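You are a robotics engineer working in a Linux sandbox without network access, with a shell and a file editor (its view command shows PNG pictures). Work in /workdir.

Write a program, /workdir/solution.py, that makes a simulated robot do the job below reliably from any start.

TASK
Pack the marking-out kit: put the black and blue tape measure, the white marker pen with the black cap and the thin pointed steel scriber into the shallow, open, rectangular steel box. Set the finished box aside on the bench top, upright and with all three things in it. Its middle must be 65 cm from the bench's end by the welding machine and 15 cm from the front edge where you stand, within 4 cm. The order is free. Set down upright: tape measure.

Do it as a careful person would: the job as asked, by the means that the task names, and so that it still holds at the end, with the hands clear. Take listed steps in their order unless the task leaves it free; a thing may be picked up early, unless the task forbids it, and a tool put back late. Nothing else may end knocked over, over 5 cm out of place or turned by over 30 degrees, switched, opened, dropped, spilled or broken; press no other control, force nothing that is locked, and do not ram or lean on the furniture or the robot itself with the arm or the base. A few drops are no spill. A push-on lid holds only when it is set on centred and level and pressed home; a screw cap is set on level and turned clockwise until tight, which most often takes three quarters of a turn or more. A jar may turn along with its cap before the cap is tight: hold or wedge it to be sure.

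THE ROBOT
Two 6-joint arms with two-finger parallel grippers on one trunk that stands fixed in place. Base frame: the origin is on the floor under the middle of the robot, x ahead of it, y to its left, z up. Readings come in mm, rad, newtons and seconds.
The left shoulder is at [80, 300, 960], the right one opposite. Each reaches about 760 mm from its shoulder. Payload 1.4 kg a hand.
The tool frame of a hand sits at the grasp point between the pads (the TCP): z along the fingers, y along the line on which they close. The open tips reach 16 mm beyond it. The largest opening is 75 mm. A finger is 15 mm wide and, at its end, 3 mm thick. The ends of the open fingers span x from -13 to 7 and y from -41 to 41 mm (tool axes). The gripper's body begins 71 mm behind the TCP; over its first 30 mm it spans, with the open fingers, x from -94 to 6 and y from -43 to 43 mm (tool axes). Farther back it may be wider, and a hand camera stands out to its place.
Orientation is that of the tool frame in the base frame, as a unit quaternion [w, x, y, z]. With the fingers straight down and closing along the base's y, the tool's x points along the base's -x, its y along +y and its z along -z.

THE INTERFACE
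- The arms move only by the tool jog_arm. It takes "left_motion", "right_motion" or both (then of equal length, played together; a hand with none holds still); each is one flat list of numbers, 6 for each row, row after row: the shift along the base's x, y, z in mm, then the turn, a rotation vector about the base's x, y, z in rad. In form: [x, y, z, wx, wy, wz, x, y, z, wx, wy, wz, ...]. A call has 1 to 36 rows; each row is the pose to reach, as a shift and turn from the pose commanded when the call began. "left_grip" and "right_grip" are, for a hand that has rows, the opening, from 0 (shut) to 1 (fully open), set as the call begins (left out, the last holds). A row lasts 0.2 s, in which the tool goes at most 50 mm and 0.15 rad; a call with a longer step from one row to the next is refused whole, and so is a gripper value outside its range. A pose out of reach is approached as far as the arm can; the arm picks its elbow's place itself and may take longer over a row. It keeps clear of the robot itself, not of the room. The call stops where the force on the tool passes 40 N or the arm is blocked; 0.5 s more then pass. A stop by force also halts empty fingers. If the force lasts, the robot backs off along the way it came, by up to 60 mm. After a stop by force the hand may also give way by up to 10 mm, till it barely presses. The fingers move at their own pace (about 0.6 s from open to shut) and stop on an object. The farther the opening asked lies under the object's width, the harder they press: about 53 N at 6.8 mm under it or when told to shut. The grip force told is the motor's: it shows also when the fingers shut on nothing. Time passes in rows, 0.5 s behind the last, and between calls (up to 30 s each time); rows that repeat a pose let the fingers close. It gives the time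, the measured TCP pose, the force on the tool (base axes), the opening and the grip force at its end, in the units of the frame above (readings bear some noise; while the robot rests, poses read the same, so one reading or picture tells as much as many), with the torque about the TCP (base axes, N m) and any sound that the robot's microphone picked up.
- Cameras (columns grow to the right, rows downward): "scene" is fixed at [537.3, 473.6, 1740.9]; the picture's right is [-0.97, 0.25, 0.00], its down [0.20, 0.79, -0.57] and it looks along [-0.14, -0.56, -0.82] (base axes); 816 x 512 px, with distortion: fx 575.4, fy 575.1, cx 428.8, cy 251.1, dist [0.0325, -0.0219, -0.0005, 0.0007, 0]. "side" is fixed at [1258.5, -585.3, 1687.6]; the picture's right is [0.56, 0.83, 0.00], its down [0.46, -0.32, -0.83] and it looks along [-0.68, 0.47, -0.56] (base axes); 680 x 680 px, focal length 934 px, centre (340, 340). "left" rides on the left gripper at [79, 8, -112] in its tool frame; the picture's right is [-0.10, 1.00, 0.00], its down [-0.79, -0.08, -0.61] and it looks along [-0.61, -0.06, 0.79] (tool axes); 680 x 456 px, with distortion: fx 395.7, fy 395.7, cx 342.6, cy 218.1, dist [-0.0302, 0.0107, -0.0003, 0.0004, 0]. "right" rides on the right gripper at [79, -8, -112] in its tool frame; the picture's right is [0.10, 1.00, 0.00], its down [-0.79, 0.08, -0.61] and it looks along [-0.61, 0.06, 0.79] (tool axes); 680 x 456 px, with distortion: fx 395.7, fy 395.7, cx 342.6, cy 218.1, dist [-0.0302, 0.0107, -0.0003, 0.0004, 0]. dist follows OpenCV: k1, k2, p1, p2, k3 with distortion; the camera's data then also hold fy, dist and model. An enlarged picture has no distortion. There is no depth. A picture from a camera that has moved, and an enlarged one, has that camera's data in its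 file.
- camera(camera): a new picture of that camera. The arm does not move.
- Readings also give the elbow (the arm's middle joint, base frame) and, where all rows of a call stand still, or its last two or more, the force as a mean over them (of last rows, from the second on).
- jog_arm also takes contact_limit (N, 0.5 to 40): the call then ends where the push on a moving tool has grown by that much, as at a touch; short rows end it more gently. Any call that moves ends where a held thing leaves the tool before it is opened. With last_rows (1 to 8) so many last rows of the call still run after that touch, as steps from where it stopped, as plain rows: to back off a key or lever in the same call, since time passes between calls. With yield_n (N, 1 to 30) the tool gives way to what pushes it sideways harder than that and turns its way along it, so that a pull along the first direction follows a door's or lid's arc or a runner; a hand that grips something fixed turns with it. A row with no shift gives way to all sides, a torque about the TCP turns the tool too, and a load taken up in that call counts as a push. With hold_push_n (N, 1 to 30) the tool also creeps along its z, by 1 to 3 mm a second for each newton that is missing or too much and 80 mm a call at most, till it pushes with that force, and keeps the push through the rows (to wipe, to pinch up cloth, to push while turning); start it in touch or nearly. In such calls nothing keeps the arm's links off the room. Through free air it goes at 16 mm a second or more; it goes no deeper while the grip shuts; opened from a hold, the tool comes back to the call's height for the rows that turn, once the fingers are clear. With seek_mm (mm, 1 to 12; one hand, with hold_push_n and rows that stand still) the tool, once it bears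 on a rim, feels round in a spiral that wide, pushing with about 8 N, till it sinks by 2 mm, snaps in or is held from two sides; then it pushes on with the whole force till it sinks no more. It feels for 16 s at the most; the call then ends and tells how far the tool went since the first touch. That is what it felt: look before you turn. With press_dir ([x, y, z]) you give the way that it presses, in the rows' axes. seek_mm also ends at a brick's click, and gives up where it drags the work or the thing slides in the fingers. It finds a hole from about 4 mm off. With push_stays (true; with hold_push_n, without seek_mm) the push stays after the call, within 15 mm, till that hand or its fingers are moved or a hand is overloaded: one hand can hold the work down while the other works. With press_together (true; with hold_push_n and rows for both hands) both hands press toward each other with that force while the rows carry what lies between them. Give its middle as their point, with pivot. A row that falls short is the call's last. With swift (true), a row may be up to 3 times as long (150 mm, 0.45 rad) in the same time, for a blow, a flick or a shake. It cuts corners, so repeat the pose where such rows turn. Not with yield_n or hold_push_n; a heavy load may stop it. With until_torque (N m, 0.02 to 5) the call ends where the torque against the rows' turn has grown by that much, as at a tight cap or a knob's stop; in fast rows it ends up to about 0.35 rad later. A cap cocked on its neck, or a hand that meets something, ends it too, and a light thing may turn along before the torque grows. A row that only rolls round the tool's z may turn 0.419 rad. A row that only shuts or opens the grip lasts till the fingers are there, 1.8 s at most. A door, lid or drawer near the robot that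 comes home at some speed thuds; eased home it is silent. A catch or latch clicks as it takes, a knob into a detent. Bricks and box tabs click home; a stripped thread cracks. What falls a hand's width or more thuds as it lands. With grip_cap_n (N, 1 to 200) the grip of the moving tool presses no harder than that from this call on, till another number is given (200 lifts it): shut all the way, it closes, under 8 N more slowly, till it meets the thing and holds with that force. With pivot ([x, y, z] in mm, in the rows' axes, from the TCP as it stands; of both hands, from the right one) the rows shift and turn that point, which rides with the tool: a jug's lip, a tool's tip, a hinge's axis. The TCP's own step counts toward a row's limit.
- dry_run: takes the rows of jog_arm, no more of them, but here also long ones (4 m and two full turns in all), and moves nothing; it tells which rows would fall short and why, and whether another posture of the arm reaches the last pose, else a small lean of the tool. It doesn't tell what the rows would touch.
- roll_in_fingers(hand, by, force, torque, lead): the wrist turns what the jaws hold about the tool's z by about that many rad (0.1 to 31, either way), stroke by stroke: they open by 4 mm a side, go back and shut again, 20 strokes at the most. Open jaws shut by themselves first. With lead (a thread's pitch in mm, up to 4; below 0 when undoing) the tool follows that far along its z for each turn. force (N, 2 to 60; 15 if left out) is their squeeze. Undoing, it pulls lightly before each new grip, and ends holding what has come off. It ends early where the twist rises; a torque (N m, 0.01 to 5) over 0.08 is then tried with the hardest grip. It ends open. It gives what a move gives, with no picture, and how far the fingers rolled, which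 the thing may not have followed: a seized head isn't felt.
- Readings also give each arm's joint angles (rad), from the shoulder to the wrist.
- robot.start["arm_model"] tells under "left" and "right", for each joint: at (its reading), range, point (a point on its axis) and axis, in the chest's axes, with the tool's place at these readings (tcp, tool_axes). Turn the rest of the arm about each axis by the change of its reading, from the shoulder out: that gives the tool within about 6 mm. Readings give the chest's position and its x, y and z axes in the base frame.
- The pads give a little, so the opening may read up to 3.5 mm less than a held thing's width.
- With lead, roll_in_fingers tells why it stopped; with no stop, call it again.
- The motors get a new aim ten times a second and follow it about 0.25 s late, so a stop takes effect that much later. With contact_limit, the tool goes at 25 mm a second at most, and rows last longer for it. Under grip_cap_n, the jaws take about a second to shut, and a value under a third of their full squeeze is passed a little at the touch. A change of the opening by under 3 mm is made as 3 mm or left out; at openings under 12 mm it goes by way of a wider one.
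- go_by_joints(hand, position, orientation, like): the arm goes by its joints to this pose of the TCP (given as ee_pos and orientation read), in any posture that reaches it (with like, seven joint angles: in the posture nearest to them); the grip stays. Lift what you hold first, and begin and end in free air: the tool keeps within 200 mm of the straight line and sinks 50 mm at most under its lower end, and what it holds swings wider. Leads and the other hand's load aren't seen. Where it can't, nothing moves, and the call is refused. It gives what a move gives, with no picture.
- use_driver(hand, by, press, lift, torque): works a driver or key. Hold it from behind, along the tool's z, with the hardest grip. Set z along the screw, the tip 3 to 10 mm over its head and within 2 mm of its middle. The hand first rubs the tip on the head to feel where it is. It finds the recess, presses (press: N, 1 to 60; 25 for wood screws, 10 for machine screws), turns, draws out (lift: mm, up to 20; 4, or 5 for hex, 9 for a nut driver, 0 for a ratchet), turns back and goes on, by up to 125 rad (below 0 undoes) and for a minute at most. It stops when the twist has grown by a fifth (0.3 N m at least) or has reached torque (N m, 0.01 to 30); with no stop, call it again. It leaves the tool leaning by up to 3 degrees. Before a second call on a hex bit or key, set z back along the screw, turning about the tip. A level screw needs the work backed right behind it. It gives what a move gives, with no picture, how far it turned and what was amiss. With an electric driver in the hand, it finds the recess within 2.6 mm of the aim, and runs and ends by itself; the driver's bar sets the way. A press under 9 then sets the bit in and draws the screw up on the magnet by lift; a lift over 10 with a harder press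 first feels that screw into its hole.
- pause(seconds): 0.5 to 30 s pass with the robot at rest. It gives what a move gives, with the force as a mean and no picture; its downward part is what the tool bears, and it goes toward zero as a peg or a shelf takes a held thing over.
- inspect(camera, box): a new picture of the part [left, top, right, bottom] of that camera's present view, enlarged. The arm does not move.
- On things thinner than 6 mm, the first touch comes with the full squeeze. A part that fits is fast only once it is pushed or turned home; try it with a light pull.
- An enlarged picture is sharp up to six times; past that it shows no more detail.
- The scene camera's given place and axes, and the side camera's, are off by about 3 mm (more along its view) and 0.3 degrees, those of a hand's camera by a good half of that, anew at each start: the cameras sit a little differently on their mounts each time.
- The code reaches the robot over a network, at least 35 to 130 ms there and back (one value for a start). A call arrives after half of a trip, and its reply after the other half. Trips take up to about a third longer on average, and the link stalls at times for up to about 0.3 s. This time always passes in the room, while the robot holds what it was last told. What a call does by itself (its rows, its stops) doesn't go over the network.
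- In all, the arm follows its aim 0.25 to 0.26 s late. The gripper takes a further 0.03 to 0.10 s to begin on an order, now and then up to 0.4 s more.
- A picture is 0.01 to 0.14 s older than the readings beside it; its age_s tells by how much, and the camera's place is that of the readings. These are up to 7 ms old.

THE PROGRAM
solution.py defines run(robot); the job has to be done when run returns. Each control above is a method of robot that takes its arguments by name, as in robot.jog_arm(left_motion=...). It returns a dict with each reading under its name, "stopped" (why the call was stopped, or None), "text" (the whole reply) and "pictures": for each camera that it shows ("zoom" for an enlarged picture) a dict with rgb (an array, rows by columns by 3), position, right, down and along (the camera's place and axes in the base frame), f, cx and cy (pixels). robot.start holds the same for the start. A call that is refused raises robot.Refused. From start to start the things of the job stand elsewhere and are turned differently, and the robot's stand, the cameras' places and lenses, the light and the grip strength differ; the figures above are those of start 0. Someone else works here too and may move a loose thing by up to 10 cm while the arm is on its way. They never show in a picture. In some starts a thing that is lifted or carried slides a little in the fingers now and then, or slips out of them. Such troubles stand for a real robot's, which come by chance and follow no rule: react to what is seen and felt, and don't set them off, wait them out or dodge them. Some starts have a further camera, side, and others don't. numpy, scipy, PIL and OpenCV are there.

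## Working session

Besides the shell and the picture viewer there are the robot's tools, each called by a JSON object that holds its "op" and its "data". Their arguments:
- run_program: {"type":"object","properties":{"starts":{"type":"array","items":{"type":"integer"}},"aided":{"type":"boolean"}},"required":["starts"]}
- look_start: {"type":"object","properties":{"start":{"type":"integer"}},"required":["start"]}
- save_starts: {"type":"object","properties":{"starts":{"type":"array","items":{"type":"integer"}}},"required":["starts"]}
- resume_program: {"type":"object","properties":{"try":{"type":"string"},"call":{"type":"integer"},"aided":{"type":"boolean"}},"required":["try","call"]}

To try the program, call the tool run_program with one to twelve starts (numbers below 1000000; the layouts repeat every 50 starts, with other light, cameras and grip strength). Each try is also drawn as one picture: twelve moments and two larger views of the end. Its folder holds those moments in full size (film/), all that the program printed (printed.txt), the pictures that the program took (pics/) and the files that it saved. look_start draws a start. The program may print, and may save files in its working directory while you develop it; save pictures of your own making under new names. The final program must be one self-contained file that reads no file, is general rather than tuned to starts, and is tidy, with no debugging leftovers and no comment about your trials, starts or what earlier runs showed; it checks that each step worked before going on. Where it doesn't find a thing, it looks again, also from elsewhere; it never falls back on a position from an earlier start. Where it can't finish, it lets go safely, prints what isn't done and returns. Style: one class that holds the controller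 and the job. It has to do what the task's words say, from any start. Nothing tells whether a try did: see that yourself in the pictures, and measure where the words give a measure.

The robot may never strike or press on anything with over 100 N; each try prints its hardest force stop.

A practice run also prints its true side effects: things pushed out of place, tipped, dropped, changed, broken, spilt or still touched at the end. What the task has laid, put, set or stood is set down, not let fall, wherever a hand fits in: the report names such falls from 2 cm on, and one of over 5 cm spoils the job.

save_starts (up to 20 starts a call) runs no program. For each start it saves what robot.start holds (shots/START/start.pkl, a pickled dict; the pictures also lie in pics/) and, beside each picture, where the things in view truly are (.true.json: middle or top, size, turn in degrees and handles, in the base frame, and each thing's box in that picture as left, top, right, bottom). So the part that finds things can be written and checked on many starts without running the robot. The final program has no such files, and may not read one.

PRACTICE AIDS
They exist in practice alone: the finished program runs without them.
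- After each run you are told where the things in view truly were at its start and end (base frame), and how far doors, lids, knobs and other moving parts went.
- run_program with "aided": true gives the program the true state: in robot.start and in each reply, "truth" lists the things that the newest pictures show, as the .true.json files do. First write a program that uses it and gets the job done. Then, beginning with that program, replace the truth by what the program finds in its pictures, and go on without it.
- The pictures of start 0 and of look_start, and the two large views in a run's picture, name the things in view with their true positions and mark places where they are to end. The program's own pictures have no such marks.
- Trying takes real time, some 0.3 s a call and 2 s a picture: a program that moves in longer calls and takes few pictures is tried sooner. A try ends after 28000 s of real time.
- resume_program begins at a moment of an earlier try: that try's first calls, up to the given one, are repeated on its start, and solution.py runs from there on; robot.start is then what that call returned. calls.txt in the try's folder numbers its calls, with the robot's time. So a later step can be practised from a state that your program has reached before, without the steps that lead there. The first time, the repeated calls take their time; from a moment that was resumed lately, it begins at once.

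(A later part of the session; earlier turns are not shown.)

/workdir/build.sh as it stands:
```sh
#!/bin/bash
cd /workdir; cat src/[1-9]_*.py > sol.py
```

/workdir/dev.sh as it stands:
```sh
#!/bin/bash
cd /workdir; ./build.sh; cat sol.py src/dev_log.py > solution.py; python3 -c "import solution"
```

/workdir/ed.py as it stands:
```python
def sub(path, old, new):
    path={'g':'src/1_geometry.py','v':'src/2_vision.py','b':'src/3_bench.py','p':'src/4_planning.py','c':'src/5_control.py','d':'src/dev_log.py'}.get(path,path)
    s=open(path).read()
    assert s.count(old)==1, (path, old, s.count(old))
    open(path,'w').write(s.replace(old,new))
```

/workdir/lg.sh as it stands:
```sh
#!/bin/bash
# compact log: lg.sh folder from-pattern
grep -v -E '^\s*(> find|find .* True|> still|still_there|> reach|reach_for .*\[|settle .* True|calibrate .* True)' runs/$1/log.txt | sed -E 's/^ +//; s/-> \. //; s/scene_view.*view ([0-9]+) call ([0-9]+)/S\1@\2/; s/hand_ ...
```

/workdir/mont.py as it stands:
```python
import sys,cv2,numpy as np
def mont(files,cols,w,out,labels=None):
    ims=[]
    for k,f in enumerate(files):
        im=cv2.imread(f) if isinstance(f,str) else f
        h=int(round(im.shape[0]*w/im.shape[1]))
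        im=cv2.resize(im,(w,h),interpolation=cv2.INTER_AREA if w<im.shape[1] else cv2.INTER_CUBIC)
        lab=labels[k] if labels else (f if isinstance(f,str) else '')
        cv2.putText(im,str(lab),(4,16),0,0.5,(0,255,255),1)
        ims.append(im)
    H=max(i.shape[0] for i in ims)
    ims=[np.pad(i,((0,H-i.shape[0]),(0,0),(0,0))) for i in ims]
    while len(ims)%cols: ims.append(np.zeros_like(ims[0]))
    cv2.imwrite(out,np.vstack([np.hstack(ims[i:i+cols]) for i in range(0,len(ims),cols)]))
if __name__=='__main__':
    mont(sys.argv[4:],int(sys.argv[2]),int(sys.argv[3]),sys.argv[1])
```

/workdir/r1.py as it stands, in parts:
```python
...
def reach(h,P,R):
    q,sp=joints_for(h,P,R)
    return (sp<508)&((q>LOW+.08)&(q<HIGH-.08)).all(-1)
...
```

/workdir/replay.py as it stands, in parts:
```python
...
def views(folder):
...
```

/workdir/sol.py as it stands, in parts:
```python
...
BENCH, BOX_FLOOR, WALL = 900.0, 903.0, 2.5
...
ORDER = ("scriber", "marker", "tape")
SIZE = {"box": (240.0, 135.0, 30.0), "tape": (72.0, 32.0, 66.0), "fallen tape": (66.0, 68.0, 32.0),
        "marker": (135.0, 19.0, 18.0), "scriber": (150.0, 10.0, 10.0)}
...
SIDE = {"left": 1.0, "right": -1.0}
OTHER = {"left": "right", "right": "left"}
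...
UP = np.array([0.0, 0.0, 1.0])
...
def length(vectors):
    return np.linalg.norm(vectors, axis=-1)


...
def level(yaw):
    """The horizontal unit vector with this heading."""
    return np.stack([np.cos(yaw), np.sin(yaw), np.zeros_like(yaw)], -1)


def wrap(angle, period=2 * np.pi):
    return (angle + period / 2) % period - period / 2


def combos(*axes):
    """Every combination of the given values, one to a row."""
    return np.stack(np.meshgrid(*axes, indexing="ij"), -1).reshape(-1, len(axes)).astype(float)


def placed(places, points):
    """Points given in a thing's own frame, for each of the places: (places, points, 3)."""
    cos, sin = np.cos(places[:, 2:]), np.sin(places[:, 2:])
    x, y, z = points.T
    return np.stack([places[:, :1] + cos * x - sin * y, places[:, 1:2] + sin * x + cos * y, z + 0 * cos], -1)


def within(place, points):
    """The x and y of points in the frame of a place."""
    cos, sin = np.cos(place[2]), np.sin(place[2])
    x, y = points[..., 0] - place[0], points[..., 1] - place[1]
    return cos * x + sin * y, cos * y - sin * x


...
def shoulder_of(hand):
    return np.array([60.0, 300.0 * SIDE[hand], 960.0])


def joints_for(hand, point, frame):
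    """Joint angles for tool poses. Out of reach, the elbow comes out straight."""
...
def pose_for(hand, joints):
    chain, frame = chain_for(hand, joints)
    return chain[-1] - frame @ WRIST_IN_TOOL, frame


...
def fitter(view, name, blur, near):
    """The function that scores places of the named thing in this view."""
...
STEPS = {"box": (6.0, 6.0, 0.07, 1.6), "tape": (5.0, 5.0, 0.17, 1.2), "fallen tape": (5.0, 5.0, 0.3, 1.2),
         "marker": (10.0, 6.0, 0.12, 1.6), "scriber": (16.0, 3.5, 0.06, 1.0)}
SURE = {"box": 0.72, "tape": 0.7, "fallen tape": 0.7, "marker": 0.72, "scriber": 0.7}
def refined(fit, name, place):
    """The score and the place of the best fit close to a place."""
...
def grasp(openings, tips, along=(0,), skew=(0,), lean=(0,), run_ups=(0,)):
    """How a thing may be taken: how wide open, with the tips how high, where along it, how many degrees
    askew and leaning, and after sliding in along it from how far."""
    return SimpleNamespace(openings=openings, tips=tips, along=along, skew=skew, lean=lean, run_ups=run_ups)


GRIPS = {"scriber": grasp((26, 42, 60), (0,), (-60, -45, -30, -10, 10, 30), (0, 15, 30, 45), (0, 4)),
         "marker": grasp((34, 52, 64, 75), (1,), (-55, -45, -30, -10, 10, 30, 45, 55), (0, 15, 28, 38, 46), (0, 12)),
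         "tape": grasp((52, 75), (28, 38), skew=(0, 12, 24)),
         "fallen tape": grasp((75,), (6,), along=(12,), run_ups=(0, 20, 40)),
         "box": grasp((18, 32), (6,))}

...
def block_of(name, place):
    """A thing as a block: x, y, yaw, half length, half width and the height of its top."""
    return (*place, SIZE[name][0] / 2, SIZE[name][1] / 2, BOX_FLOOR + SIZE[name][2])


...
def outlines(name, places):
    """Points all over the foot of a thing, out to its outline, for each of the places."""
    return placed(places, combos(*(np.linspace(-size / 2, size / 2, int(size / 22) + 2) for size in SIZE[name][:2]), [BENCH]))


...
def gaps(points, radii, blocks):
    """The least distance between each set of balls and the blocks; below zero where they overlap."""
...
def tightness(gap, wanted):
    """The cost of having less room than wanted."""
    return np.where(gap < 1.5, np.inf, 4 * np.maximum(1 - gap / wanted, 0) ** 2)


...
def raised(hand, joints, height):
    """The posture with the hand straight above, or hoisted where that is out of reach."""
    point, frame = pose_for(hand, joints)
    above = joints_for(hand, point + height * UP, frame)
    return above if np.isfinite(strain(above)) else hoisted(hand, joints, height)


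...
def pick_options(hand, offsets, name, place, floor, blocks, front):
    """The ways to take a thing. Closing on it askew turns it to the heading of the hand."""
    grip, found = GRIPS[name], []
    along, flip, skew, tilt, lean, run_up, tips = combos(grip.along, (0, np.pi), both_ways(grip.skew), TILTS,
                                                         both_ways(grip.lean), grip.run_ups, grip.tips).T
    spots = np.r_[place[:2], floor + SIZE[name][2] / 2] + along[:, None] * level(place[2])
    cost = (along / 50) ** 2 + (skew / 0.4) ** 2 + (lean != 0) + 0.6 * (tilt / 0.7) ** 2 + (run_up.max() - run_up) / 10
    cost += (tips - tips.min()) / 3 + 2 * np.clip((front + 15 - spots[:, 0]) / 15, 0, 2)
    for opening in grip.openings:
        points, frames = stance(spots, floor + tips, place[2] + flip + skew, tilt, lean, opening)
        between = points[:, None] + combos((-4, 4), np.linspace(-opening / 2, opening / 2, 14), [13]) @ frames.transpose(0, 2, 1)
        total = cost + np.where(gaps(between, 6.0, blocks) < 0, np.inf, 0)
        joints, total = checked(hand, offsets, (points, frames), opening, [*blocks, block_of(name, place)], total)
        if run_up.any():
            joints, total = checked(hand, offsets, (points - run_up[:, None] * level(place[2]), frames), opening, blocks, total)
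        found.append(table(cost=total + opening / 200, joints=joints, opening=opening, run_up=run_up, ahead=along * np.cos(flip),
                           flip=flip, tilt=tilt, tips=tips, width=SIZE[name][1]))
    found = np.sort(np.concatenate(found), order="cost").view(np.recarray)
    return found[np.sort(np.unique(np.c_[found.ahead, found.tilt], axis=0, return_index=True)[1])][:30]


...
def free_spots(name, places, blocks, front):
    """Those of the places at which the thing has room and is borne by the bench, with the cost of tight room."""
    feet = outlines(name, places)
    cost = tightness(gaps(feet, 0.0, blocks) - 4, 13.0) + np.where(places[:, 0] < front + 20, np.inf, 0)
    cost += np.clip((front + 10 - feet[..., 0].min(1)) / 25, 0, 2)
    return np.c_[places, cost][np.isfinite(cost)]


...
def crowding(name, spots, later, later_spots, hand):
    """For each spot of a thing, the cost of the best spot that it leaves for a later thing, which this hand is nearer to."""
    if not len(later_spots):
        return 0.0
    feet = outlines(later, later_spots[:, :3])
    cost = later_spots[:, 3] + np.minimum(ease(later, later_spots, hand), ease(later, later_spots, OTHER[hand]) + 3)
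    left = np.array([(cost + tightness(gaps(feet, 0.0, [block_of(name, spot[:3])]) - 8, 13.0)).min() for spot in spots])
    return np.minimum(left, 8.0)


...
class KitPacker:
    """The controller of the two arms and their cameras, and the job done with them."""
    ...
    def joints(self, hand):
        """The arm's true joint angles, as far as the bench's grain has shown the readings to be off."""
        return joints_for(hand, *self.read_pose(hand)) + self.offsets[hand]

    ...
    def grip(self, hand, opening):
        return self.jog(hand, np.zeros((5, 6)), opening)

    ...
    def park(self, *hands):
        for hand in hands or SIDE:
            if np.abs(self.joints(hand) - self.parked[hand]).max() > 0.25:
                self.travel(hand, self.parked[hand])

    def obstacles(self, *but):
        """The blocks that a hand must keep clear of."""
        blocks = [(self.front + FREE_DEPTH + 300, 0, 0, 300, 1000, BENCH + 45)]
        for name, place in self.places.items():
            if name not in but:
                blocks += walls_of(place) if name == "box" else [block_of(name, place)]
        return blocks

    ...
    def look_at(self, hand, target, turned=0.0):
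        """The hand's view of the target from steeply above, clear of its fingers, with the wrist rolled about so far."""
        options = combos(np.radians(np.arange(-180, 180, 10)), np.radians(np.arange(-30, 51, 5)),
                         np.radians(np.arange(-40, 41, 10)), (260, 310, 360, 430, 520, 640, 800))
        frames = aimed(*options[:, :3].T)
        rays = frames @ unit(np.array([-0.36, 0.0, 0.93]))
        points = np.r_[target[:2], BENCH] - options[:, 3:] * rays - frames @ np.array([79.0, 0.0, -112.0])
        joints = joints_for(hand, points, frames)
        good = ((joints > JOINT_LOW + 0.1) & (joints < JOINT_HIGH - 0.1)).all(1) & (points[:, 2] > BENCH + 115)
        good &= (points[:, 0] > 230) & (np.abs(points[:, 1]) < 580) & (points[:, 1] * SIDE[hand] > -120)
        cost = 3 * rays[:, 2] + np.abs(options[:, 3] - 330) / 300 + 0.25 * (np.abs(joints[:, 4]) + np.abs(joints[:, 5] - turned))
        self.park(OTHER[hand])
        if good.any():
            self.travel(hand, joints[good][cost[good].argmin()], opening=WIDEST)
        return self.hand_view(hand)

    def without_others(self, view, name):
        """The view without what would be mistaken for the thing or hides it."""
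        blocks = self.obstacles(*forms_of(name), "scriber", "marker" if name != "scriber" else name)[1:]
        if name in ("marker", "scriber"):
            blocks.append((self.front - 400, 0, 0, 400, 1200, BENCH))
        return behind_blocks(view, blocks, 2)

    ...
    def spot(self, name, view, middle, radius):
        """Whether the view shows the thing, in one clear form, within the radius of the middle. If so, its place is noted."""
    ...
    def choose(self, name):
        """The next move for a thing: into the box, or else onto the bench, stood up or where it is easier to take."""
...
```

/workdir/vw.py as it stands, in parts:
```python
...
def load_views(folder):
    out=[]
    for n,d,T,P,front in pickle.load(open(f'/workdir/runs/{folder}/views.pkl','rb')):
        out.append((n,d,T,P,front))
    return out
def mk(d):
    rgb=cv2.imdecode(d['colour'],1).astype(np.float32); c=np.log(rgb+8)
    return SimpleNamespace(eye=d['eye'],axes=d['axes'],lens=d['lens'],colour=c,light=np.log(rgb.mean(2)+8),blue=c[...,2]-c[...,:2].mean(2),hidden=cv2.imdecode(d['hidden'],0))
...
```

View /workdir/v/a.png

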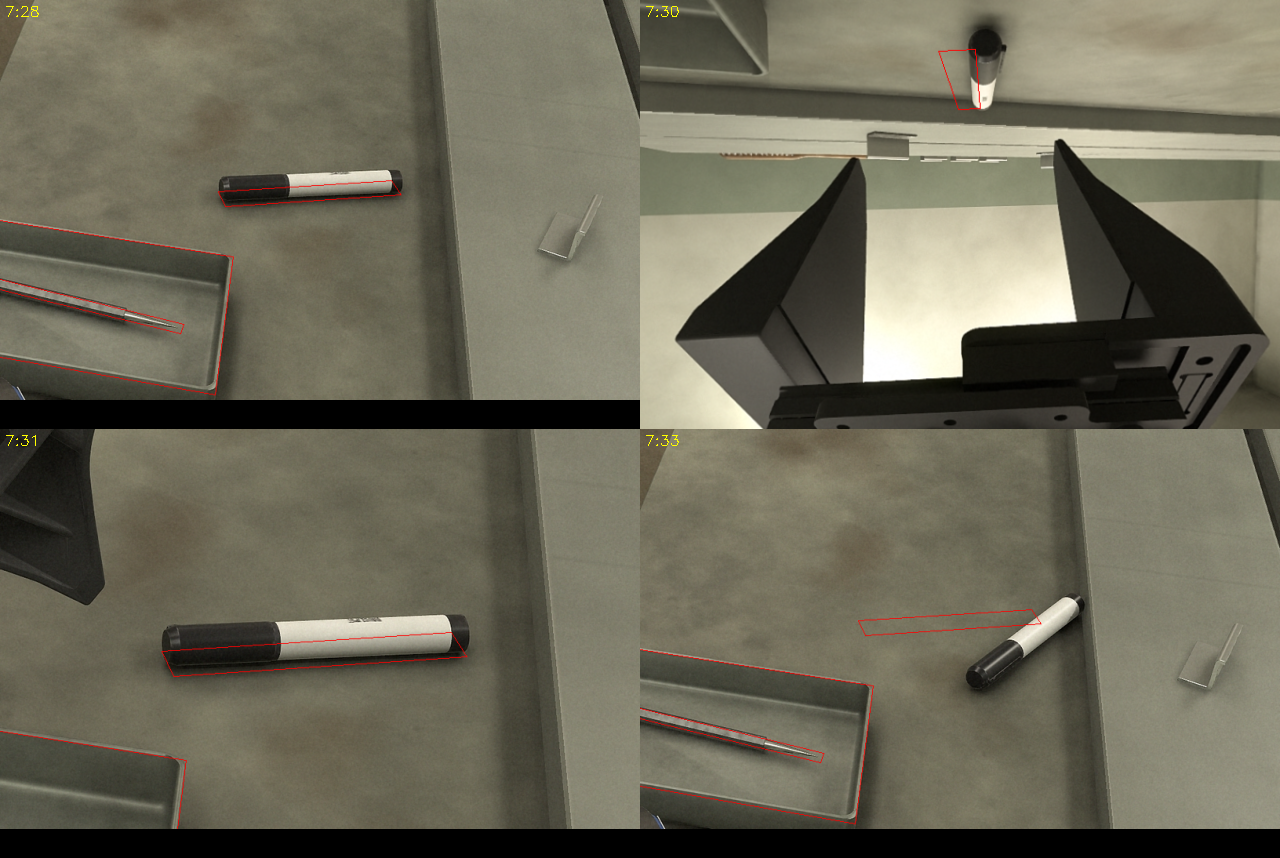

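```bash
cd /workdir; cat > /tmp/e.py <<'EOF'
from ed import sub
sub('v','''def search(''','''def fit_near(view, name, place):
    """The score and the place of the best fit within a few centimetres of a place, turned about alike."""
    along, across, swing, blur = STEPS[name]
    nudges = combos(np.arange(-32, 33, 8), np.arange(-30, 31, across / 2), np.arange(-4, 5) * 0.04)
    places = placed(place[None], nudges)[0] + [0, 0, place[2]]
    best = places[(fitter(view, name, blur, place)(places) - length(nudges[:, :2]) / 500).argmax()]
    return refined(fitter(view, name, blur / 2, place), name, best)


def search(''')
EOF
python3 /tmp/e.py; ./build.sh; cat > h1.py <<'EOF'
from vw import *
import glob,os,re,sys
from multiprocessing import Pool
cv2.setNumThreads(1)
def one(f):
    out=[]; L=open(f'runs/{f}/log.txt').read().split('\n'); V=load_views(f)
    for i,l in enumerate(L[:-1]):
        m=re.search(r'hand_view (\w+).*view (\d+)',l); m2=re.search(r'refined ([a-z ]+) (-?\d\.\d+)',L[i+1])
        if m and m2:
            n,d,T,P,front=V[int(m[2])]; name=m2[1]
            if name not in P: continue
            j=KitPacker.__new__(KitPacker); j.front=front; j.places=dict(P); p=P[name]
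            t=T[name.split()[-1]]
            if length(t[:2]-p[:2])>22: continue
            w=j.without_others(mk(d),name)
            a=refined(fitter(w,name,STEPS[name][3]/2,p),name,p); b=fit_near(w,name,p)
            g=lambda r:[round(r[0],2),*[int(x) for x in within(p,r[1])],int(np.degrees(r[1][2]-p[2]))]
            out.append((name,f,int(m[2]),'True' in L[i-1],g(a),g(b)))
    return out
if __name__=='__main__':
    F=[os.path.basename(os.path.dirname(p)) for pat in sys.argv[1:] for p in glob.glob(f'runs/{pat}/views.pkl')]
    with Pool(2) as p: R=sum(p.map(one,F),[])
    for name in SIZE:
        for cal in (True,False):
            S=[r for r in R if r[0]==name and r[3]==cal]
            if not S: continue
            A=np.array([r[4] for r in S]); B=np.array([r[5] for r in S]); ok=B[:,0]>SURE[name]-.1
            print(name,'cal',cal,len(S),'ok narrow',(A[:,0]>SURE[name]-.1).sum(),'wide',ok.sum(),'along',abs(B[ok,1]).astype(int).tolist(),'across',abs(B[ok,2]).astype(int).tolist())
    for r in sorted(R):
        if r[5][0]<SURE[r[0]]-.1 and r[0]!='box' or abs(r[5][2])>8: print(*r)
EOF
python3 h1.py '013*' '016*' '011*'
```

```text
box cal True 44 ok narrow 27 wide 28 along [15, 1, 9, 6, 1, 4, 5, 0, 0, 1, 4, 6, 7, 1, 2, 1, 4, 6, 1, 1, 0, 5, 4, 5, 4, 0, 0, 6] across [4, 1, 2, 4, 0, 0, 1, 2, 1, 1, 2, 0, 3, 4, 4, 0, 3, 0, 1, 0, 5, 10, 9, 8, 5, 3, 1, 4]
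box cal False 40 ok narrow 18 wide 21 along [9, 9, 7, 9, 8, 9, 7, 20, 11, 11, 14, 24, 23, 25, 7, 3, 0, 22, 6, 0, 8] across [7, 2, 6, 2, 6, 3, 3, 1, 10, 1, 12, 9, 3, 4, 1, 6, 0, 13, 10, 3, 33]
tape cal True 27 ok narrow 27 wide 27 along [15, 22, 5, 2, 9, 14, 30, 1, 17, 8, 23, 2, 11, 5, 4, 23, 19, 11, 0, 8, 11, 22, 3, 0, 0, 0, 3] across [0, 0, 1, 5, 0, 2, 2, 3, 1, 1, 0, 1, 0, 2, 0, 3, 3, 2, 0, 5, 0, 0, 0, 4, 5, 0, 1]
tape cal False 1 ok narrow 1 wide 1 along [2] across [2]
fallen tape cal False 6 ok narrow 1 wide 1 along [6] across [4]
marker cal True 25 ok narrow 16 wide 16 along [2, 9, 9, 9, 4, 12, 9, 5, 3, 2, 6, 7, 7, 15, 2, 3] across [2, 3, 1, 2, 2, 3, 1, 1, 1, 1, 1, 3, 3, 2, 1, 2]
marker cal False 18 ok narrow 11 wide 12 along [13, 6, 5, 4, 2, 6, 3, 5, 5, 4, 21, 32] across [11, 7, 7, 7, 8, 6, 7, 7, 7, 9, 2, 15]
scriber cal True 22 ok narrow 22 wide 22 along [4, 9, 14, 25, 3, 3, 35, 17, 11, 6, 25, 20, 11, 9, 4, 3, 9, 11, 9, 9, 0, 14] across [2, 3, 2, 2, 1, 2, 0, 4, 2, 1, 1, 0, 0, 4, 2, 1, 2, 2, 4, 2, 0, 0]
box 013_start104 24 False [0.59, 7, -11, 3] [0.65, 14, -12, 5]
box 013_start104 43 False [0.63, -13, -9, 3] [0.78, -24, -9, 0]
box 013_start108 23 True [0.49, 4, 0, -4] [0.59, -1, 25, -11]
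box 013_start108 50 False [0.46, 13, -8, 0] [0.4, 1, -9, 2]
box 013_start108 53 False [0.27, 3, -5, 1] [0.56, -30, -10, 3]
box 013_start111 24 False [0.43, 3, 9, 5] [0.58, -5, 17, -2]
box 013_start111 60 False [0.49, -3, -14, -2] [0.5, -8, -14, -2]
box 013_start7 23 False [0.59, 15, -4, 0] [0.6, 26, -9, 0]
box 013_start7 106 False [0.53, 11, -12, 0] [0.58, -24, -13, -4]
box 013_start7 109 False [0.54, 0, -11, -1] [0.57, -26, -17, -9]
box 013_start7 114 False [0.66, 11, -5, 0] [0.67, 11, -10, -1]
box 016_start104 24 False [0.47, 11, -12, 3] [0.67, 22, -13, 7]
box 016_start104 43 False [0.21, -12, 7, 0] [0.46, 21, -16, 15]
box 016_start111 24 False [0.49, -4, 7, 2] [0.59, -13, 15, -3]
box 016_start111 32 False [0.41, 0, 5, 3] [0.51, -16, -25, -3]
box 016_start120 46 False [0.36, 0, 7, 1] [0.49, -2, -38, -1]
box 016_start120 49 False [0.48, 1, -4, -9] [0.66, -8, -33, 2]
box 016_start121 23 True [0.69, 4, 8, -1] [0.69, 5, 10, 0]
box 016_start121 37 True [0.84, -4, 9, 0] [0.84, -4, 9, 0]
box 016_start121 42 False [0.72, -9, 6, -6] [0.82, -6, 10, 0]
fallen tape 013_start7 58 False [0.55, 4, -1, 3] [0.55, 4, -1, 4]
fallen tape 013_start7 68 False [0.56, 3, 0, -3] [0.56, 3, 0, -2]
fallen tape 013_start7 78 False [0.56, 3, 0, -3] [0.56, 2, 0, -2]
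fallen tape 013_start7 88 False [0.57, 3, 2, -8] [0.57, 2, 2, -6]
marker 011_start25 25 False [0.45, -11, 1, 4] [0.45, -12, 1, 4]
marker 011_start25 29 False [0.46, -12, 1, 4] [0.46, -12, 2, 4]
marker 011_start25 33 False [0.47, -12, 1, 4] [0.47, -12, 1, 4]
marker 011_start7 25 False [0.19, 24, -13, -8] [0.65, 32, -15, -4]
marker 013_start108 33 True [0.42, -5, 3, 2] [0.42, -6, 3, 2]
marker 013_start108 38 True [0.41, -6, 4, 2] [0.41, -7, 3, 2]
marker 013_start108 43 True [0.41, -5, 3, 2] [0.41, -6, 3, 2]
marker 013_start108 48 True [0.42, -5, 4, 2] [0.43, -5, 4, 2]
marker 013_start109 29 True [0.54, -13, -4, -3] [0.54, -13, -4, -3]
marker 013_start109 34 True [0.54, -12, -1, 0] [0.54, -12, -1, 0]
marker 013_start109 39 True [0.54, -13, -2, -1] [0.54, -13, -2, -1]
marker 013_start109 44 True [0.54, -13, -2, -1] [0.52, -14, -4, -3]
marker 013_start109 49 True [0.52, -14, -3, -2] [0.54, -13, -3, -2]
marker 013_start7 30 False [0.12, -25, 0, -6] [0.25, -40, 10, -7]
marker 013_start7 41 False [0.57, 16, 6, -1] [0.62, 32, 16, -12]
marker 013_start7 46 False [0.66, 12, 9, -1] [0.65, 13, 11, -6]
marker 016_start111 31 False [0.8, 4, -8, 1] [0.8, 4, -9, 2]
marker 016_start7 30 False [0.24, -25, 8, -6] [0.28, -35, 10, -9]
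```

```bash
cd /workdir; cat > h2.py <<'EOF'
from vw import *
import glob,os,re,sys
for f in sorted(os.path.basename(os.path.dirname(p)) for pat in sys.argv[1:] for p in glob.glob(f'runs/{pat}/views.pkl')):
    L=open(f'runs/{f}/log.txt').read().split('\n'); V=load_views(f); row=[]
    for i,l in enumerate(L):
        m=re.search(r'^\s*plan ([a-z ]+) 903.* (left|right) .*tilt (-?\d+) ahead (-?\d+).* put \[(.*)\]',l)
        if m: last=m
        if re.search(r'set_down -> True',l):
            k=next(int(x[1]) for y in L[i:] if (x:=re.search(r'view (\d+) call',y)))
            n,d,T,P,front=V[k]; name=last[1]
            if name not in P: continue
            e=T[name][:2]-T['box'][:2]-(P[name][:2]-P['box'][:2]); a,c=within([0,0,P[name][2]],e)
            x,y=within(T['box'],outlines(name,T[name][None,:3]))
            row.append('%s t%s a%+d c%+d y%+d w%d'%(name[0],last[3],a,c,np.degrees(wrap(T[name][2]-P[name][2],np.pi)),min(118-abs(x).max(),65-abs(y).max())))
    print(f[:3],f[9:],' | '.join(row))
EOF
python3 h2.py '013*' '016*'; for s in 104 3; do ./lg.sh 016_start$s 'pack tape' 500 | head -14; done
```

```text
013 104 s t41 a+5 c-6 y-1 w5 | m t35 a+3 c+4 y+0 w8
013 108 s t20 a-7 c+0 y+0 w19 | m t50 a+9 c+1 y+0 w22 | t t10 a+6 c+3 y+0 w7
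013 109 s t10 a+4 c+0 y+1 w21 | m t41 a-2 c-12 y+0 w17 | t t20 a-1 c+3 y+0 w19
013 110 s t10 a+0 c-5 y+0 w15 | m t35 a+0 c-8 y+0 w17 | t t28 a+2 c+1 y+0 w19
013 111 s t35 a+0 c-11 y+0 w22 | m t50 a-4 c+4 y-1 w13 | t t28 a+0 c+2 y+1 w9
013 114 s t28 a-8 c+0 y+0 w20 | m t28 a+6 c-1 y+0 w13 | t t20 a-8 c+0 y-1 w8
013 3 s t28 a+5 c+1 y+0 w23 | m t41 a+0 c+3 y+0 w21 | t t28 a+2 c-2 y-1 w10
013 7 s t35 a-2 c-7 y+0 w27 | m t50 a+10 c-13 y-6 w14 | t t-40 a+0 c-10 y+0 w-104
016 104 s t41 a+0 c-5 y+0 w10 | m t35 a+0 c+10 y+0 w8 | t t41 a-3 c+7 y+0 w4
016 110 s t10 a+4 c-4 y+0 w36 | m t35 a-2 c-7 y+0 w18 | t t41 a+2 c-8 y+0 w0
016 111 s t35 a+3 c-9 y+0 w23 | m t50 a-5 c+4 y-1 w12 | t t35 a+7 c+3 y+0 w19
016 120 s t50 a+8 c-1 y+0 w18 | m t41 a+5 c+0 y+0 w16 | t t35 a+4 c+8 y+0 w20
016 121 s t20 a-7 c+2 y+0 w21 | m t28 a+0 c+7 y+0 w23 | t t10 a+8 c+1 y+0 w8
016 122 s t28 a-2 c-9 y+1 w31 | m t35 a+3 c-4 y+0 w13 | t t28 a-2 c-3 y+0 w6
016 3 s t28 a-4 c-3 y+0 w26 | m t41 a-1 c+1 y-3 w23 | t t28 a+0 c-1 y+0 w10
016 7 s t35 a+2 c-12 y+1 w26 | t t41 a-7 c-1 y+0 w19
> pack tape call 100|S37@102|c box r130 0.84 0.78 0.76 [513.1, -105.6, 0.2] err [-4.0, 2.0, -0.0] z915|S38@103|c tape r130 1.00 0.71 0.60f rival 0.60 [527.1, -295.3, 0.7] err [-4.0, 4.0, -0.0] z933
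plan tape 903.00 [527.1, -295.3, 0.7] cost 1.4 right pick 1.0 tilt 41 ahead 0 open 52 put [568.9, -75.9, 5.9]
> carry tape . call 103|Hr39@105|refined tape 0.68 [-6.9, -9.1, 5.8]|grip right 52.00 -> True F [-0.5, -0.1, 2.1] open 52.0 call 106|grip right 0.00 -> True F [1.2, 0.5, 1.5] open 32.0 call 113
STOP 114 stopped in row 9 (right hand): the held thing left the tool; the commanded pose is now the measured one|settle right -> False miss [-4.6, 0.2, -16.1]
> let_go right call 114|grip right 20.00 -> True F [0.1, -0.2, -0.6] open 20.0 call 115|let_go right -> None |carry tape -> None |S40@118|c box r130 0.84 0.78 0.76 [513.1, -105.6, 0.2] err [-4.0, 2.0, -0.0] z915|S41@119|c tape r130 0.98 0.68 0.60 rival 0.58 [527.5, -294.4, 0.5] err [-4.0, 4.0, -1.0] z933
plan tape 903.00 [527.5, -294.4, 0.5] cost 1.4 right pick 1.0 tilt 41 ahead 0 open 52 put [568.9, -75.9, 5.9]
> carry tape . call 119|Hr42@121|refined tape 0.70 [-9.6, -10.2, -6.8]|grip right 52.00 -> True F [0.4, 0.1, 2.0] open 52.0 call 122|grip right 0.00 -> True F [1.8, -0.7, 2.5] open 32.2 call 129|calibrate right -> False [-1.0, 1.6, -2.9, 5.2, 1.9, -1.9]|Hr43@133|refined box 0.21 [-13.7, 5.2, -0.4]|S44@134|refined box 0.85 [1.28, -0.39, -0.4]|settle right -> False miss [9.4, -1.8, 5.4]|touch [5.7, -3.5, 30.7] F [-3.8, -1.3, 1.8]|set_down -> True |grip right 43.00 -> True F [-1.3, -1.5, 0.1] open 
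> set_aside call 151|S47@153|c box r130 0.85 0.76 0.76 [513.3, -106.3, 0.2] err [-5.0, 2.0, -1.0] z915
> shift_box [505.0, -204.0] call 153|Hr48@155|refined box 0.66 [3.49, 0.11, 2.01]|grip right 32.00 -> True F [-5.0, -0.6, -1.3] open 32.5 call 156|grip right 0.00 -> True F [-3.1, -0.9, 4.7] open 2.8 call 170|grip right 32.00 -> True F [2.8, 1.7, 8.9] open 32.0 call 178|shift_box [505.0, -204.0] -> True |S49@182|c box r130 0.85 0.81 0.78 [503.6, -208.9, 0.1] err [-3.0, 0.0, 0.0] z915|set_aside -> True 
> pack scriber call 182|S50@183|c box r130 0.86 0.79 0.76 [503.6, -208.9, 0.1] err [-3.0, 0.0, 0.0] z915|Hr51@185|c scriber r70 0.67 0.52 0.50 [514.4, -199.9, 2.6] err [-21.0, 11.0, 1.0] z908|pack scriber -> True 
> pack marker call 185|S52@187|c box r130 0.86 0.80 0.76 [503.6, -208.9, 0.1] err [-3.0, 0.0, 0.0] z915|Hr53@189|c marker r70 0.89 0.63 0.63 [468.6, -217.5, 2.6] err [-2.0, 4.0, 1.0] z913|pack marker -> True 
> pack tape call 189|S54@191|c box r130 0.86 0.80 0.76 [503.6, -208.9, 0.1] err [-3.0, 0.0, 0.0] z915|Hr55@193|c tape r70 0.91 0.56f 0.55 rival 0.56 [561.0, -170.1, 2.7] err [-5.0, 5.0, 1.0] z937|pack tape -> True 
> set_aside call 193|S56@195|c box r130 0.86 0.79 0.76 [503.6, -208.9, 0.1] err [-3.0, 0.0, 0.0] z915|set_aside -> True 
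END {'scriber': True, 'marker': True, 'tape': True, 'box': np.True_} calls 195|
> pack tape call 96|S35@98|c box r130 0.82 0.76 0.74 [445.4, -66.8, 1.6] err [0.0, -3.0, 0.0] z915|S36@99|c tape r130 0.93 0.58f 0.57 rival 0.58 [593.4, -184.8, 0.6] err [0.0, 0.0, 1.0] z933
plan tape 903.00 [593.4, -184.8, 0.6] cost 2.2 right pick 0.8 tilt 28 ahead 0 open 52 put [425.7, -141.9, 6.3]
> carry tape . call 99|Hr37@101|refined tape 0.72 [-6.62, -1.1, 6.82]|grip right 52.00 -> True F [-4.8, -1.0, -1.6] open 52.0 call 102|grip right 0.00 -> True F [-8.3, -2.1, -0.7] open 31.8 call 108
STOP 109 stopped in row 9 (right hand): the held thing left the tool; the commanded pose is now the measured one|settle right -> False miss [0.9, 0.2, -12.9]
> let_go right call 109|grip right 20.00 -> True F [-1.5, -0.8, -0.5] open 20.0 call 110|let_go right -> None |carry tape -> None |S38@113|c box r130 0.81 0.81 0.77 [445.4, -66.8, 1.6] err [0.0, -3.0, 0.0] z915|S39@114|c tape r130 0.93 0.70 0.59f rival 0.59 [589.6, -184.1, 0.6] err [1.0, -0.0, 0.0] z933
plan tape 903.00 [589.6, -184.1, 0.6] cost 2.1 right pick 0.7 tilt 28 ahead 0 open 52 put [425.7, -141.9, 6.3]
> carry tape . call 114|Hr40@116|refined tape 0.83 [-4.81, -0.94, 4.87]|grip right 52.00 -> True F [-4.0, -0.6, -1.1] open 52.0 call 117|grip right 0.00 -> True F [-7.0, -1.2, 0.1] open 31.8 call 127|Hr41@131|refined box 0.83 [-4.22, 2.94, -0.4]|touch [1.14, 0.29, 3.03] F [2.7, 2.4, 4.7]|set_down -> True |grip right 43.00 -> True F [2.9, 1.9, 3.4] open 42.8 call 136|carry tape -> None |S42@139|c box r130 0.86 0.76 0.72 [444.7, -63.3, 1.6] err [-0.0, 1.0, -0.0] z915|Hr43@141|c tape r70 0.62 0.55 
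> set_aside call 143|S45@144|c box r130 0.86 0.77 0.71 [444.1, -62.8, 1.6] err [-1.0, 1.0, -0.0] z915
> shift_box [511.0, -208.0] call 144|Hr46@146|refined box 0.87 [-0.01, -1.8, 0.4]|grip right 32.00 -> True F [-2.1, -1.5, -0.7] open 32.0 call 147|grip right 0.00 -> True F [1.1, 1.2, 1.3] open 2.8 call 152|grip right 32.00 -> True F [-1.7, 1.0, -1.8] open 31.8 call 155|shift_box [511.0, -208.0] -> True |S47@158|c box r130 0.88 0.78 0.68 [513.3, -205.5, 1.6] err [0.0, -1.0, -1.0] z915|set_aside -> True 
> pack scriber call 158|S48@159|c box r130 0.87 0.78 0.69 [512.7, -205.5, 1.6] err [-0.0, -1.0, -1.0] z915|Hr49@161|c scriber r70 0.70 0.45 0.36 [534.4, -188.7, 1.7] err [-3.0, 5.0, -1.0] z908|pack scriber -> True 
> pack marker call 161|S50@163|c box r130 0.87 0.78 0.68 [512.0, -204.8, 1.6] err [-1.0, 0.0, -0.0] z915|Hr51@165|c marker r70 0.93 0.93 0.89 [492.8, -188.8, 4.9] err [-1.0, 0.0, -0.0] z913|pack marker -> True 
> pack tape call 165|S52@167|c box r130 0.88 0.77 0.69 [513.3, -205.4, 1.6] err [0.0, -0.0, -0.0] z915|Hr53@169|c tape r70 0.92 0.92 0.68 rival 0.63 [494.0, -285.5, 3.2] err [-0.0, -2.0, 1.0] z937|pack tape -> True 
> set_aside call 169|S54@171|c box r130 0.88 0.78 0.68 [512.7, -205.4, 1.6] err [-0.0, -0.0, -1.0] z915|set_aside -> True 
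END {'scriber': True, 'marker': True, 'tape': True, 'box': np.True_} calls 171|
```

```bash
cd /workdir; for f in runs/016_*; do echo -n "${f:14} "; grep -B3 -E 'set_down ->' $f/log.txt | grep -E 'touch|settle.*False' | sed -E 's/ +touch //; s/ F.*//; s/ +settle.*miss/ MISS/' | tr '\n' ' '; echo; done; sed -n '/refined box 0.85 .1.28/,/pack tape ->/p' runs/016_start104/log.txt | cut -c1-170; python3 vw.py 2 640 016_start104:43,44,45,46
```

```text
104 [-0.5, -0.7, 8.9] [5.2, -6.4, 9.4]      settle right -> [5.7, -3.5, 30.7] 
110 [0.97, -1.46, -3.63] [5.0, -6.12, 0.57] [0.1, 3.1, 10.1] 
111 [6.4, -4.8, 9.6] [7.0, -5.4, 9.2] [4.52, 2.21, -1.11] 
120 [8.0, -4.1, 0.5] [2.86, -2.04, 6.48] [3.33, 2.82, 2.86] 
121 [3.29, -3.13, -1.83] [2.66, -4.56, -1.1] [0.05, 0.44, 2.27] 
122 [3.5, -4.33, 1.73] [2.36, -2.13, 1.67] [3.14, 1.56, 1.73] 
3 [2.55, -5.31, -2.46] [2.03, -3.4, 6.89] [1.14, 0.29, 3.03] 
7 [10.0, -5.4, -1.3] [7.5, 3.5, 1.1] 
       refined box 0.85 [1.28, -0.39, -0.4]
     still_there right box -> [1.28, -0.39, -0.01] 
     settle right -> True miss [0.68, -0.4, 1.79]
     settle right -> False miss [9.4, -1.8, 5.4]
     touch [5.7, -3.5, 30.7] F [-3.8, -1.3, 1.8]
     set_down -> True 
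     grip right 43.00 -> True F [-1.3, -1.5, 0.1] open 43.2 call 145
     settle right -> True miss [-0.71, 0.66, -1.54]
   carry tape -> None 
   > find box call 147
     scene_view [513.1, -105.6, 0.2] 230.00 -> . view 45 call 149
     candidates box [513.1, -105.6, 0.2] 130 -> . 0.84 0.78 0.76 [513.1, -105.6, 0.2] err [-5.0, 2.0, -0.0] z915
   find box -> True 
   > find tape call 149
     calibrate right -> True [0.6, 1.6, -2.4, 4.9, 1.3, -1.5]
     hand_view right -> . view 46 call 151
     candidates tape [568.9, -75.9, 5.9] 70 -> . 0.86 0.78 0.65f rival 0.65 [554.1, -57.6, 2.8] err [-19.0, 12.0, 3.0] z937
   find tape -> True 
 pack tape -> True 
```

View /workdir/v/a.png

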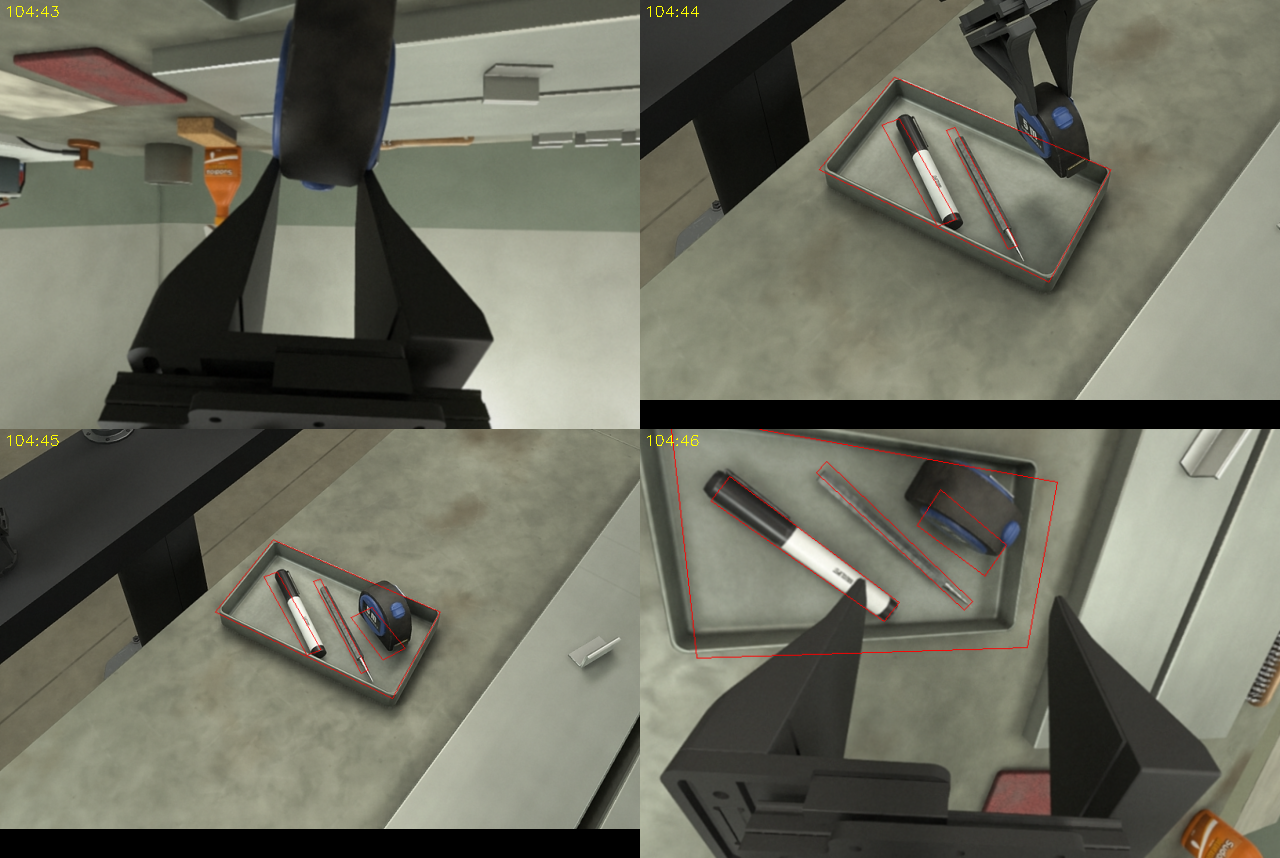

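```bash
cd /workdir; cat > h2.py <<'EOF'
from vw import *
import glob,os,re,sys
R={}
for f in sorted(os.path.basename(os.path.dirname(p)) for pat in sys.argv[1:] for p in glob.glob(f'runs/{pat}/views.pkl')):
    L=open(f'runs/{f}/log.txt').read().split('\n'); V=load_views(f); row=[]
    for i,l in enumerate(L):
        m=re.search(r'^\s*plan ([a-z ]+) 90.* (left|right) .*tilt (-?\d+) ahead (-?\d+).* put \[(.*)\]',l)
        if m: last=m
        m=re.search(r'touch \[(.*?)\]',l)
        if m: touch=np.array(eval(m[1]))
        if re.search(r'set_down -> True',l) and '903.00' in last[0]:
            k=next(int(x[1]) for y in L[i:] if (x:=re.search(r'view (\d+) call',y)))
            n,d,T,P,front=V[k]; name=last[1]
            if name not in P: continue
            e=T[name][:2]-T['box'][:2]-(P[name][:2]-P['box'][:2]); o=P[name][:2]-shoulder_of(last[2])[:2]; a,c=within([0,0,np.arctan2(o[1],o[0])],e); ta,tc=within([0,0,np.arctan2(o[1],o[0])],touch)
            x,y=within(T['box'],outlines(name,T[name][None,:3]))
            R.setdefault(name,[]).append((a,c*SIDE[last[2]],ta,tc*SIDE[last[2]],touch[2],min(118-abs(x).max(),65-abs(y).max())))
for n,r in R.items():
    r=np.array(r); print(n,len(r),'radial,tang,touch r,t,z,wall: mean',r.mean(0).round(1),'sd',r.std(0).round(1),'min',r.min(0).round(),'max',r.max(0).round())
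EOF
python3 h2.py '016*';  python3 h2.py '013*'
```

```text
scriber 8 radial,tang,touch r,t,z,wall: mean [ 2.4 -3.4  5.7 -0.7  1.4 24.5] sd [3.7 6.8 3.5 0.7 4.8 7.7] min [ -4. -11.   0.  -2.  -4.  10.] max [ 8.  7. 11.  0. 10. 37.]
marker 7 radial,tang,touch r,t,z,wall: mean [ 3.5 -1.7  5.7 -0.9  4.7 16.7] sd [2.2 5.3 2.3 0.6 4.  5.3] min [ -1. -10.   3.  -2.  -1.   8.] max [ 7.  5.  9. -0.  9. 24.]
tape 8 radial,tang,touch r,t,z,wall: mean [ 5.1 -0.4  3.5  0.2  6.3 11.1] sd [3.2 4.5 2.3 2.2 9.7 7.2] min [-0. -8.  0. -2. -1.  0.] max [ 9.  4.  8.  6. 31. 20.]
scriber 8 radial,tang,touch r,t,z,wall: mean [ 0.  -3.3  2.8 -0.6  2.6 19.5] sd [5.2 4.7 1.6 0.7 5.8 6.3] min [ -9. -11.   0.  -2.  -5.   6.] max [ 6.  4.  5.  0. 12. 28.]
marker 8 radial,tang,touch r,t,z,wall: mean [ 1.5  3.1  6.   0.2  4.5 16. ] sd [4.8 7.7 3.2 0.7 3.1 4.3] min [-6. -6.  1. -1.  0.  8.] max [ 9. 17. 10.  1. 10. 22.]
tape 6 radial,tang,touch r,t,z,wall: mean [-1.7 -0.8 -2.4 -0.3  4.5 12.5] sd [4.5 2.3 3.6 0.2 5.6 4.8] min [-9. -4. -8. -1. -3.  8.] max [ 3.  3.  2.  0. 15. 19.]
```

```bash
cd /workdir; cat > /tmp/e.py <<'EOF'
from ed import sub
s=open('src/2_vision.py').read(); a=s.index('def fit_near('); b=s.index('def search('); open('src/2_vision.py','w').write(s[:a]+s[b:])
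sub('p','grasp((26, 42, 60), (0,),','grasp((42, 60, 26), (0,),')
sub('p','grasp((34, 52, 64, 75), (1,),','grasp((64, 75, 52, 34), (1,),')
sub('p','grasp((52, 75), (28, 38),','grasp((75, 52), (28, 38),')
sub('p','grasp((18, 32), (6,))','grasp((32, 18), (6,))')
sub('p','''    for opening in grip.openings:
''','''    for rank, opening in enumerate(grip.openings):
''')
sub('p','total + opening / 200','total + 0.2 * rank')
sub('p','''    """How a thing may be taken: how wide open, with the tips how high, where along it, how many degrees
    askew and leaning, and after sliding in along it from how far."""''','''    """How a thing may be taken: how wide open (the best first), with the tips how high, where along it,
    how many degrees askew and leaning, and after sliding in along it from how far."""''')
sub('p','tightness(gaps(feet, 0.0, blocks) - 4, 13.0) +','1.5 * tightness(gaps(feet, 0.0, blocks) - 4, 19.0) +')
sub('p','tightness(gaps(feet, 0.0, [block_of(name, spot[:3])]) - 8, 13.0)','1.5 * tightness(gaps(feet, 0.0, [block_of(name, spot[:3])]) - 6, 19.0)')
sub('p','''    """The posture with the hand straight above, or hoisted where that is out of reach."""
    point, frame = pose_for(hand, joints)
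    above = joints_for(hand, point + height * UP, frame)
''','''    """The posture from which a soft arm, which drifts outward as it sinks, comes down at this one."""
    point, frame = pose_for(hand, joints)
    above = joints_for(hand, point + height * UP - 4 * level(joints[0]), frame)
''')
sub('c','''        self.park(OTHER[hand])
        change =''','''        self.look_at(hand, point)
        change =''')
EOF
python3 /tmp/e.py; ./dev.sh; python3 p2.py none 1 all | cut -c1-40 | paste - - - 
```

```text
50 50 relays 0	    0 360 sL>1 mL>4 tR>5 bR1 3s	    1 360 sL>1 mR>3 tR>3 bR2 3s
    2 460 sL>3 mL>5 tR>5 bR2 2s	    3 360 sL>1 mL>5 tR>4 bR2 3s	    4 360 sL>2 mL>5 tR>4 bR1 2s
    5 460 sL>6 mL>11 tR>5 bR2 2s	    6 460 sL>1 mL>5 tR>4 bR2 3s	    7 460 sL>1 mL>9 tR>6 bR2 2s
    8 360 sL>1 mL>5 tR>3 bR1 3s	    9 360 sL>0 mR>3 tR>4 bR1 3s	   10 360 sL>0 mL>3 tR>4 bR2 2s
   11 460 sL>1 mL>6 tR>3 bR2 2s	   12 360 sL>0 mR>3 tR>3 bR1 3s	   13 360 sL>0 mL>4 tR>5 bR1 2s
   14 360 sL>1 mL>3 tR>3 bR2 3s	   15 360 sL>0 mL>3 tR>3 bR2 3s	   16 460 sL>3 mL>8 tR>6 bR4 2s
   17 460 sL>2 mL>6 tR>3 bR2 2s	   18 360 sL>1 mL>4 tR>4 bR1 3s	   19 310 sL>0 mL>3 tR>3 bR1 3s
   20 510 sL>4 mL>7 tR>1 bR4 2s	   21 360 sL>1 mL>3 tR>3 bR2 3s	   22 360 sL>1 mL>3 tR>3 bR1 3s
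   23 360 sR>1 mR>6 tR>4 bR1 3s	   24 360 sL>0 mL>4 tR>4 bL2 2s	   25 510 sL>3 mL>7 tR>6 bR4 2s
   26 360 sL>1 mL>3 tR>3 bR1 3s	   27 360 sL>1 mL>3 tR>3 bR1 3s	   28 360 sL>1 mL>4 tR>4 bR1 3s
   29 360 sR>0 mL>5 tR>4 bR1 3s	   30 360 sL>1 mL>4 tR>5 bR1 3s	   31 360 sL>0 mL>4 tR>3 bR1 3s
   32 460 sL>2 mL>10 tR>4 bR2 3s	   33 460 sL>1 mL>4 tR>5 bR2 3s	   34 360 sL>1 mL>4 tR>4 bR1 3s
   35 360 sL>0 mL>4 tR>3 bR2 2s	   36 360 sL>0 mR>4 tR>3 bR1 3s	   37 310 sL>0 mL>3 tR>3 bR1 3s
   38 360 sL>0 mL>3 tR>4 bR1 3s	   39 460 sL>6 mL>6 tR>5 bR2 2s	   40 360 sL>0 mR>4 tR>4 bR1 3s
   41 360 sL>1 mL>3 tR>3 bR1 3s	   42 360 sL>1 mL>5 tR>4 bR1 3s	   43 360 sL>1 mR>5 tR>4 bR1 3s
   44 360 sR>1 mL>3 tR>3 bR2 3s	   45 360 sL>0 mL>3 tR>3 bR2 3s	   46 360 sL>2 mL>4 tR>2 bR1 3s
   47 360 sL>1 mL>5 tR>3 bR1 3s	   48 360 sL>1 mR>4 tR>3 bR1 3s	   49 360 sL>0 mL>4 tR>2 bR1 3s
```

```bash
cd /workdir; cat > p3.py <<'EOF'
from p2 import *
def lay(i):
    j=mk(i); g=[]
    for n in ORDER:
        p=j.choose(n); 
        if p is None or p.floor==BENCH: return None
        g.append(gaps(outlines(n,p.put.place[None]),0.,j.obstacles(n))[0]); j.places[n]=p.put.place
    im=np.full((160,260,3),255,np.uint8); b=j.places['box']
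    for n in ('box',)+ORDER:
        c=placed(j.places[n][None],np.array([(-1,-1,0),(1,-1,0),(1,1,0),(-1,1,0)])*np.array(SIZE[n])/2)[0]
        cv2.polylines(im,[(np.c_[within(b,c)]+[130,80]).astype(np.int32)],True,(0,0,0),1)
    cv2.putText(im,'%d: %d %d %d'%(i,*g),(14,26),0,.45,(0,0,255))
    return g,im
if __name__=='__main__':
    with Pool(2) as p: R=p.map(lay,range(50))
    print('none',sum(r is None for r in R)); R=[r for r in R if r]
    G=np.array([r[0] for r in R]); print(np.percentile(G,[0,10,50],axis=0).round())
    cv2.imwrite('v/a.png',np.vstack([np.hstack([r[1] for r in R[k:k+5]]) for k in range(0,25,5)]))
EOF
python3 p3.py
```

```text
none 0
[[16.  9.  6.]
 [21. 19.  7.]
 [28. 20.  9.]]
```

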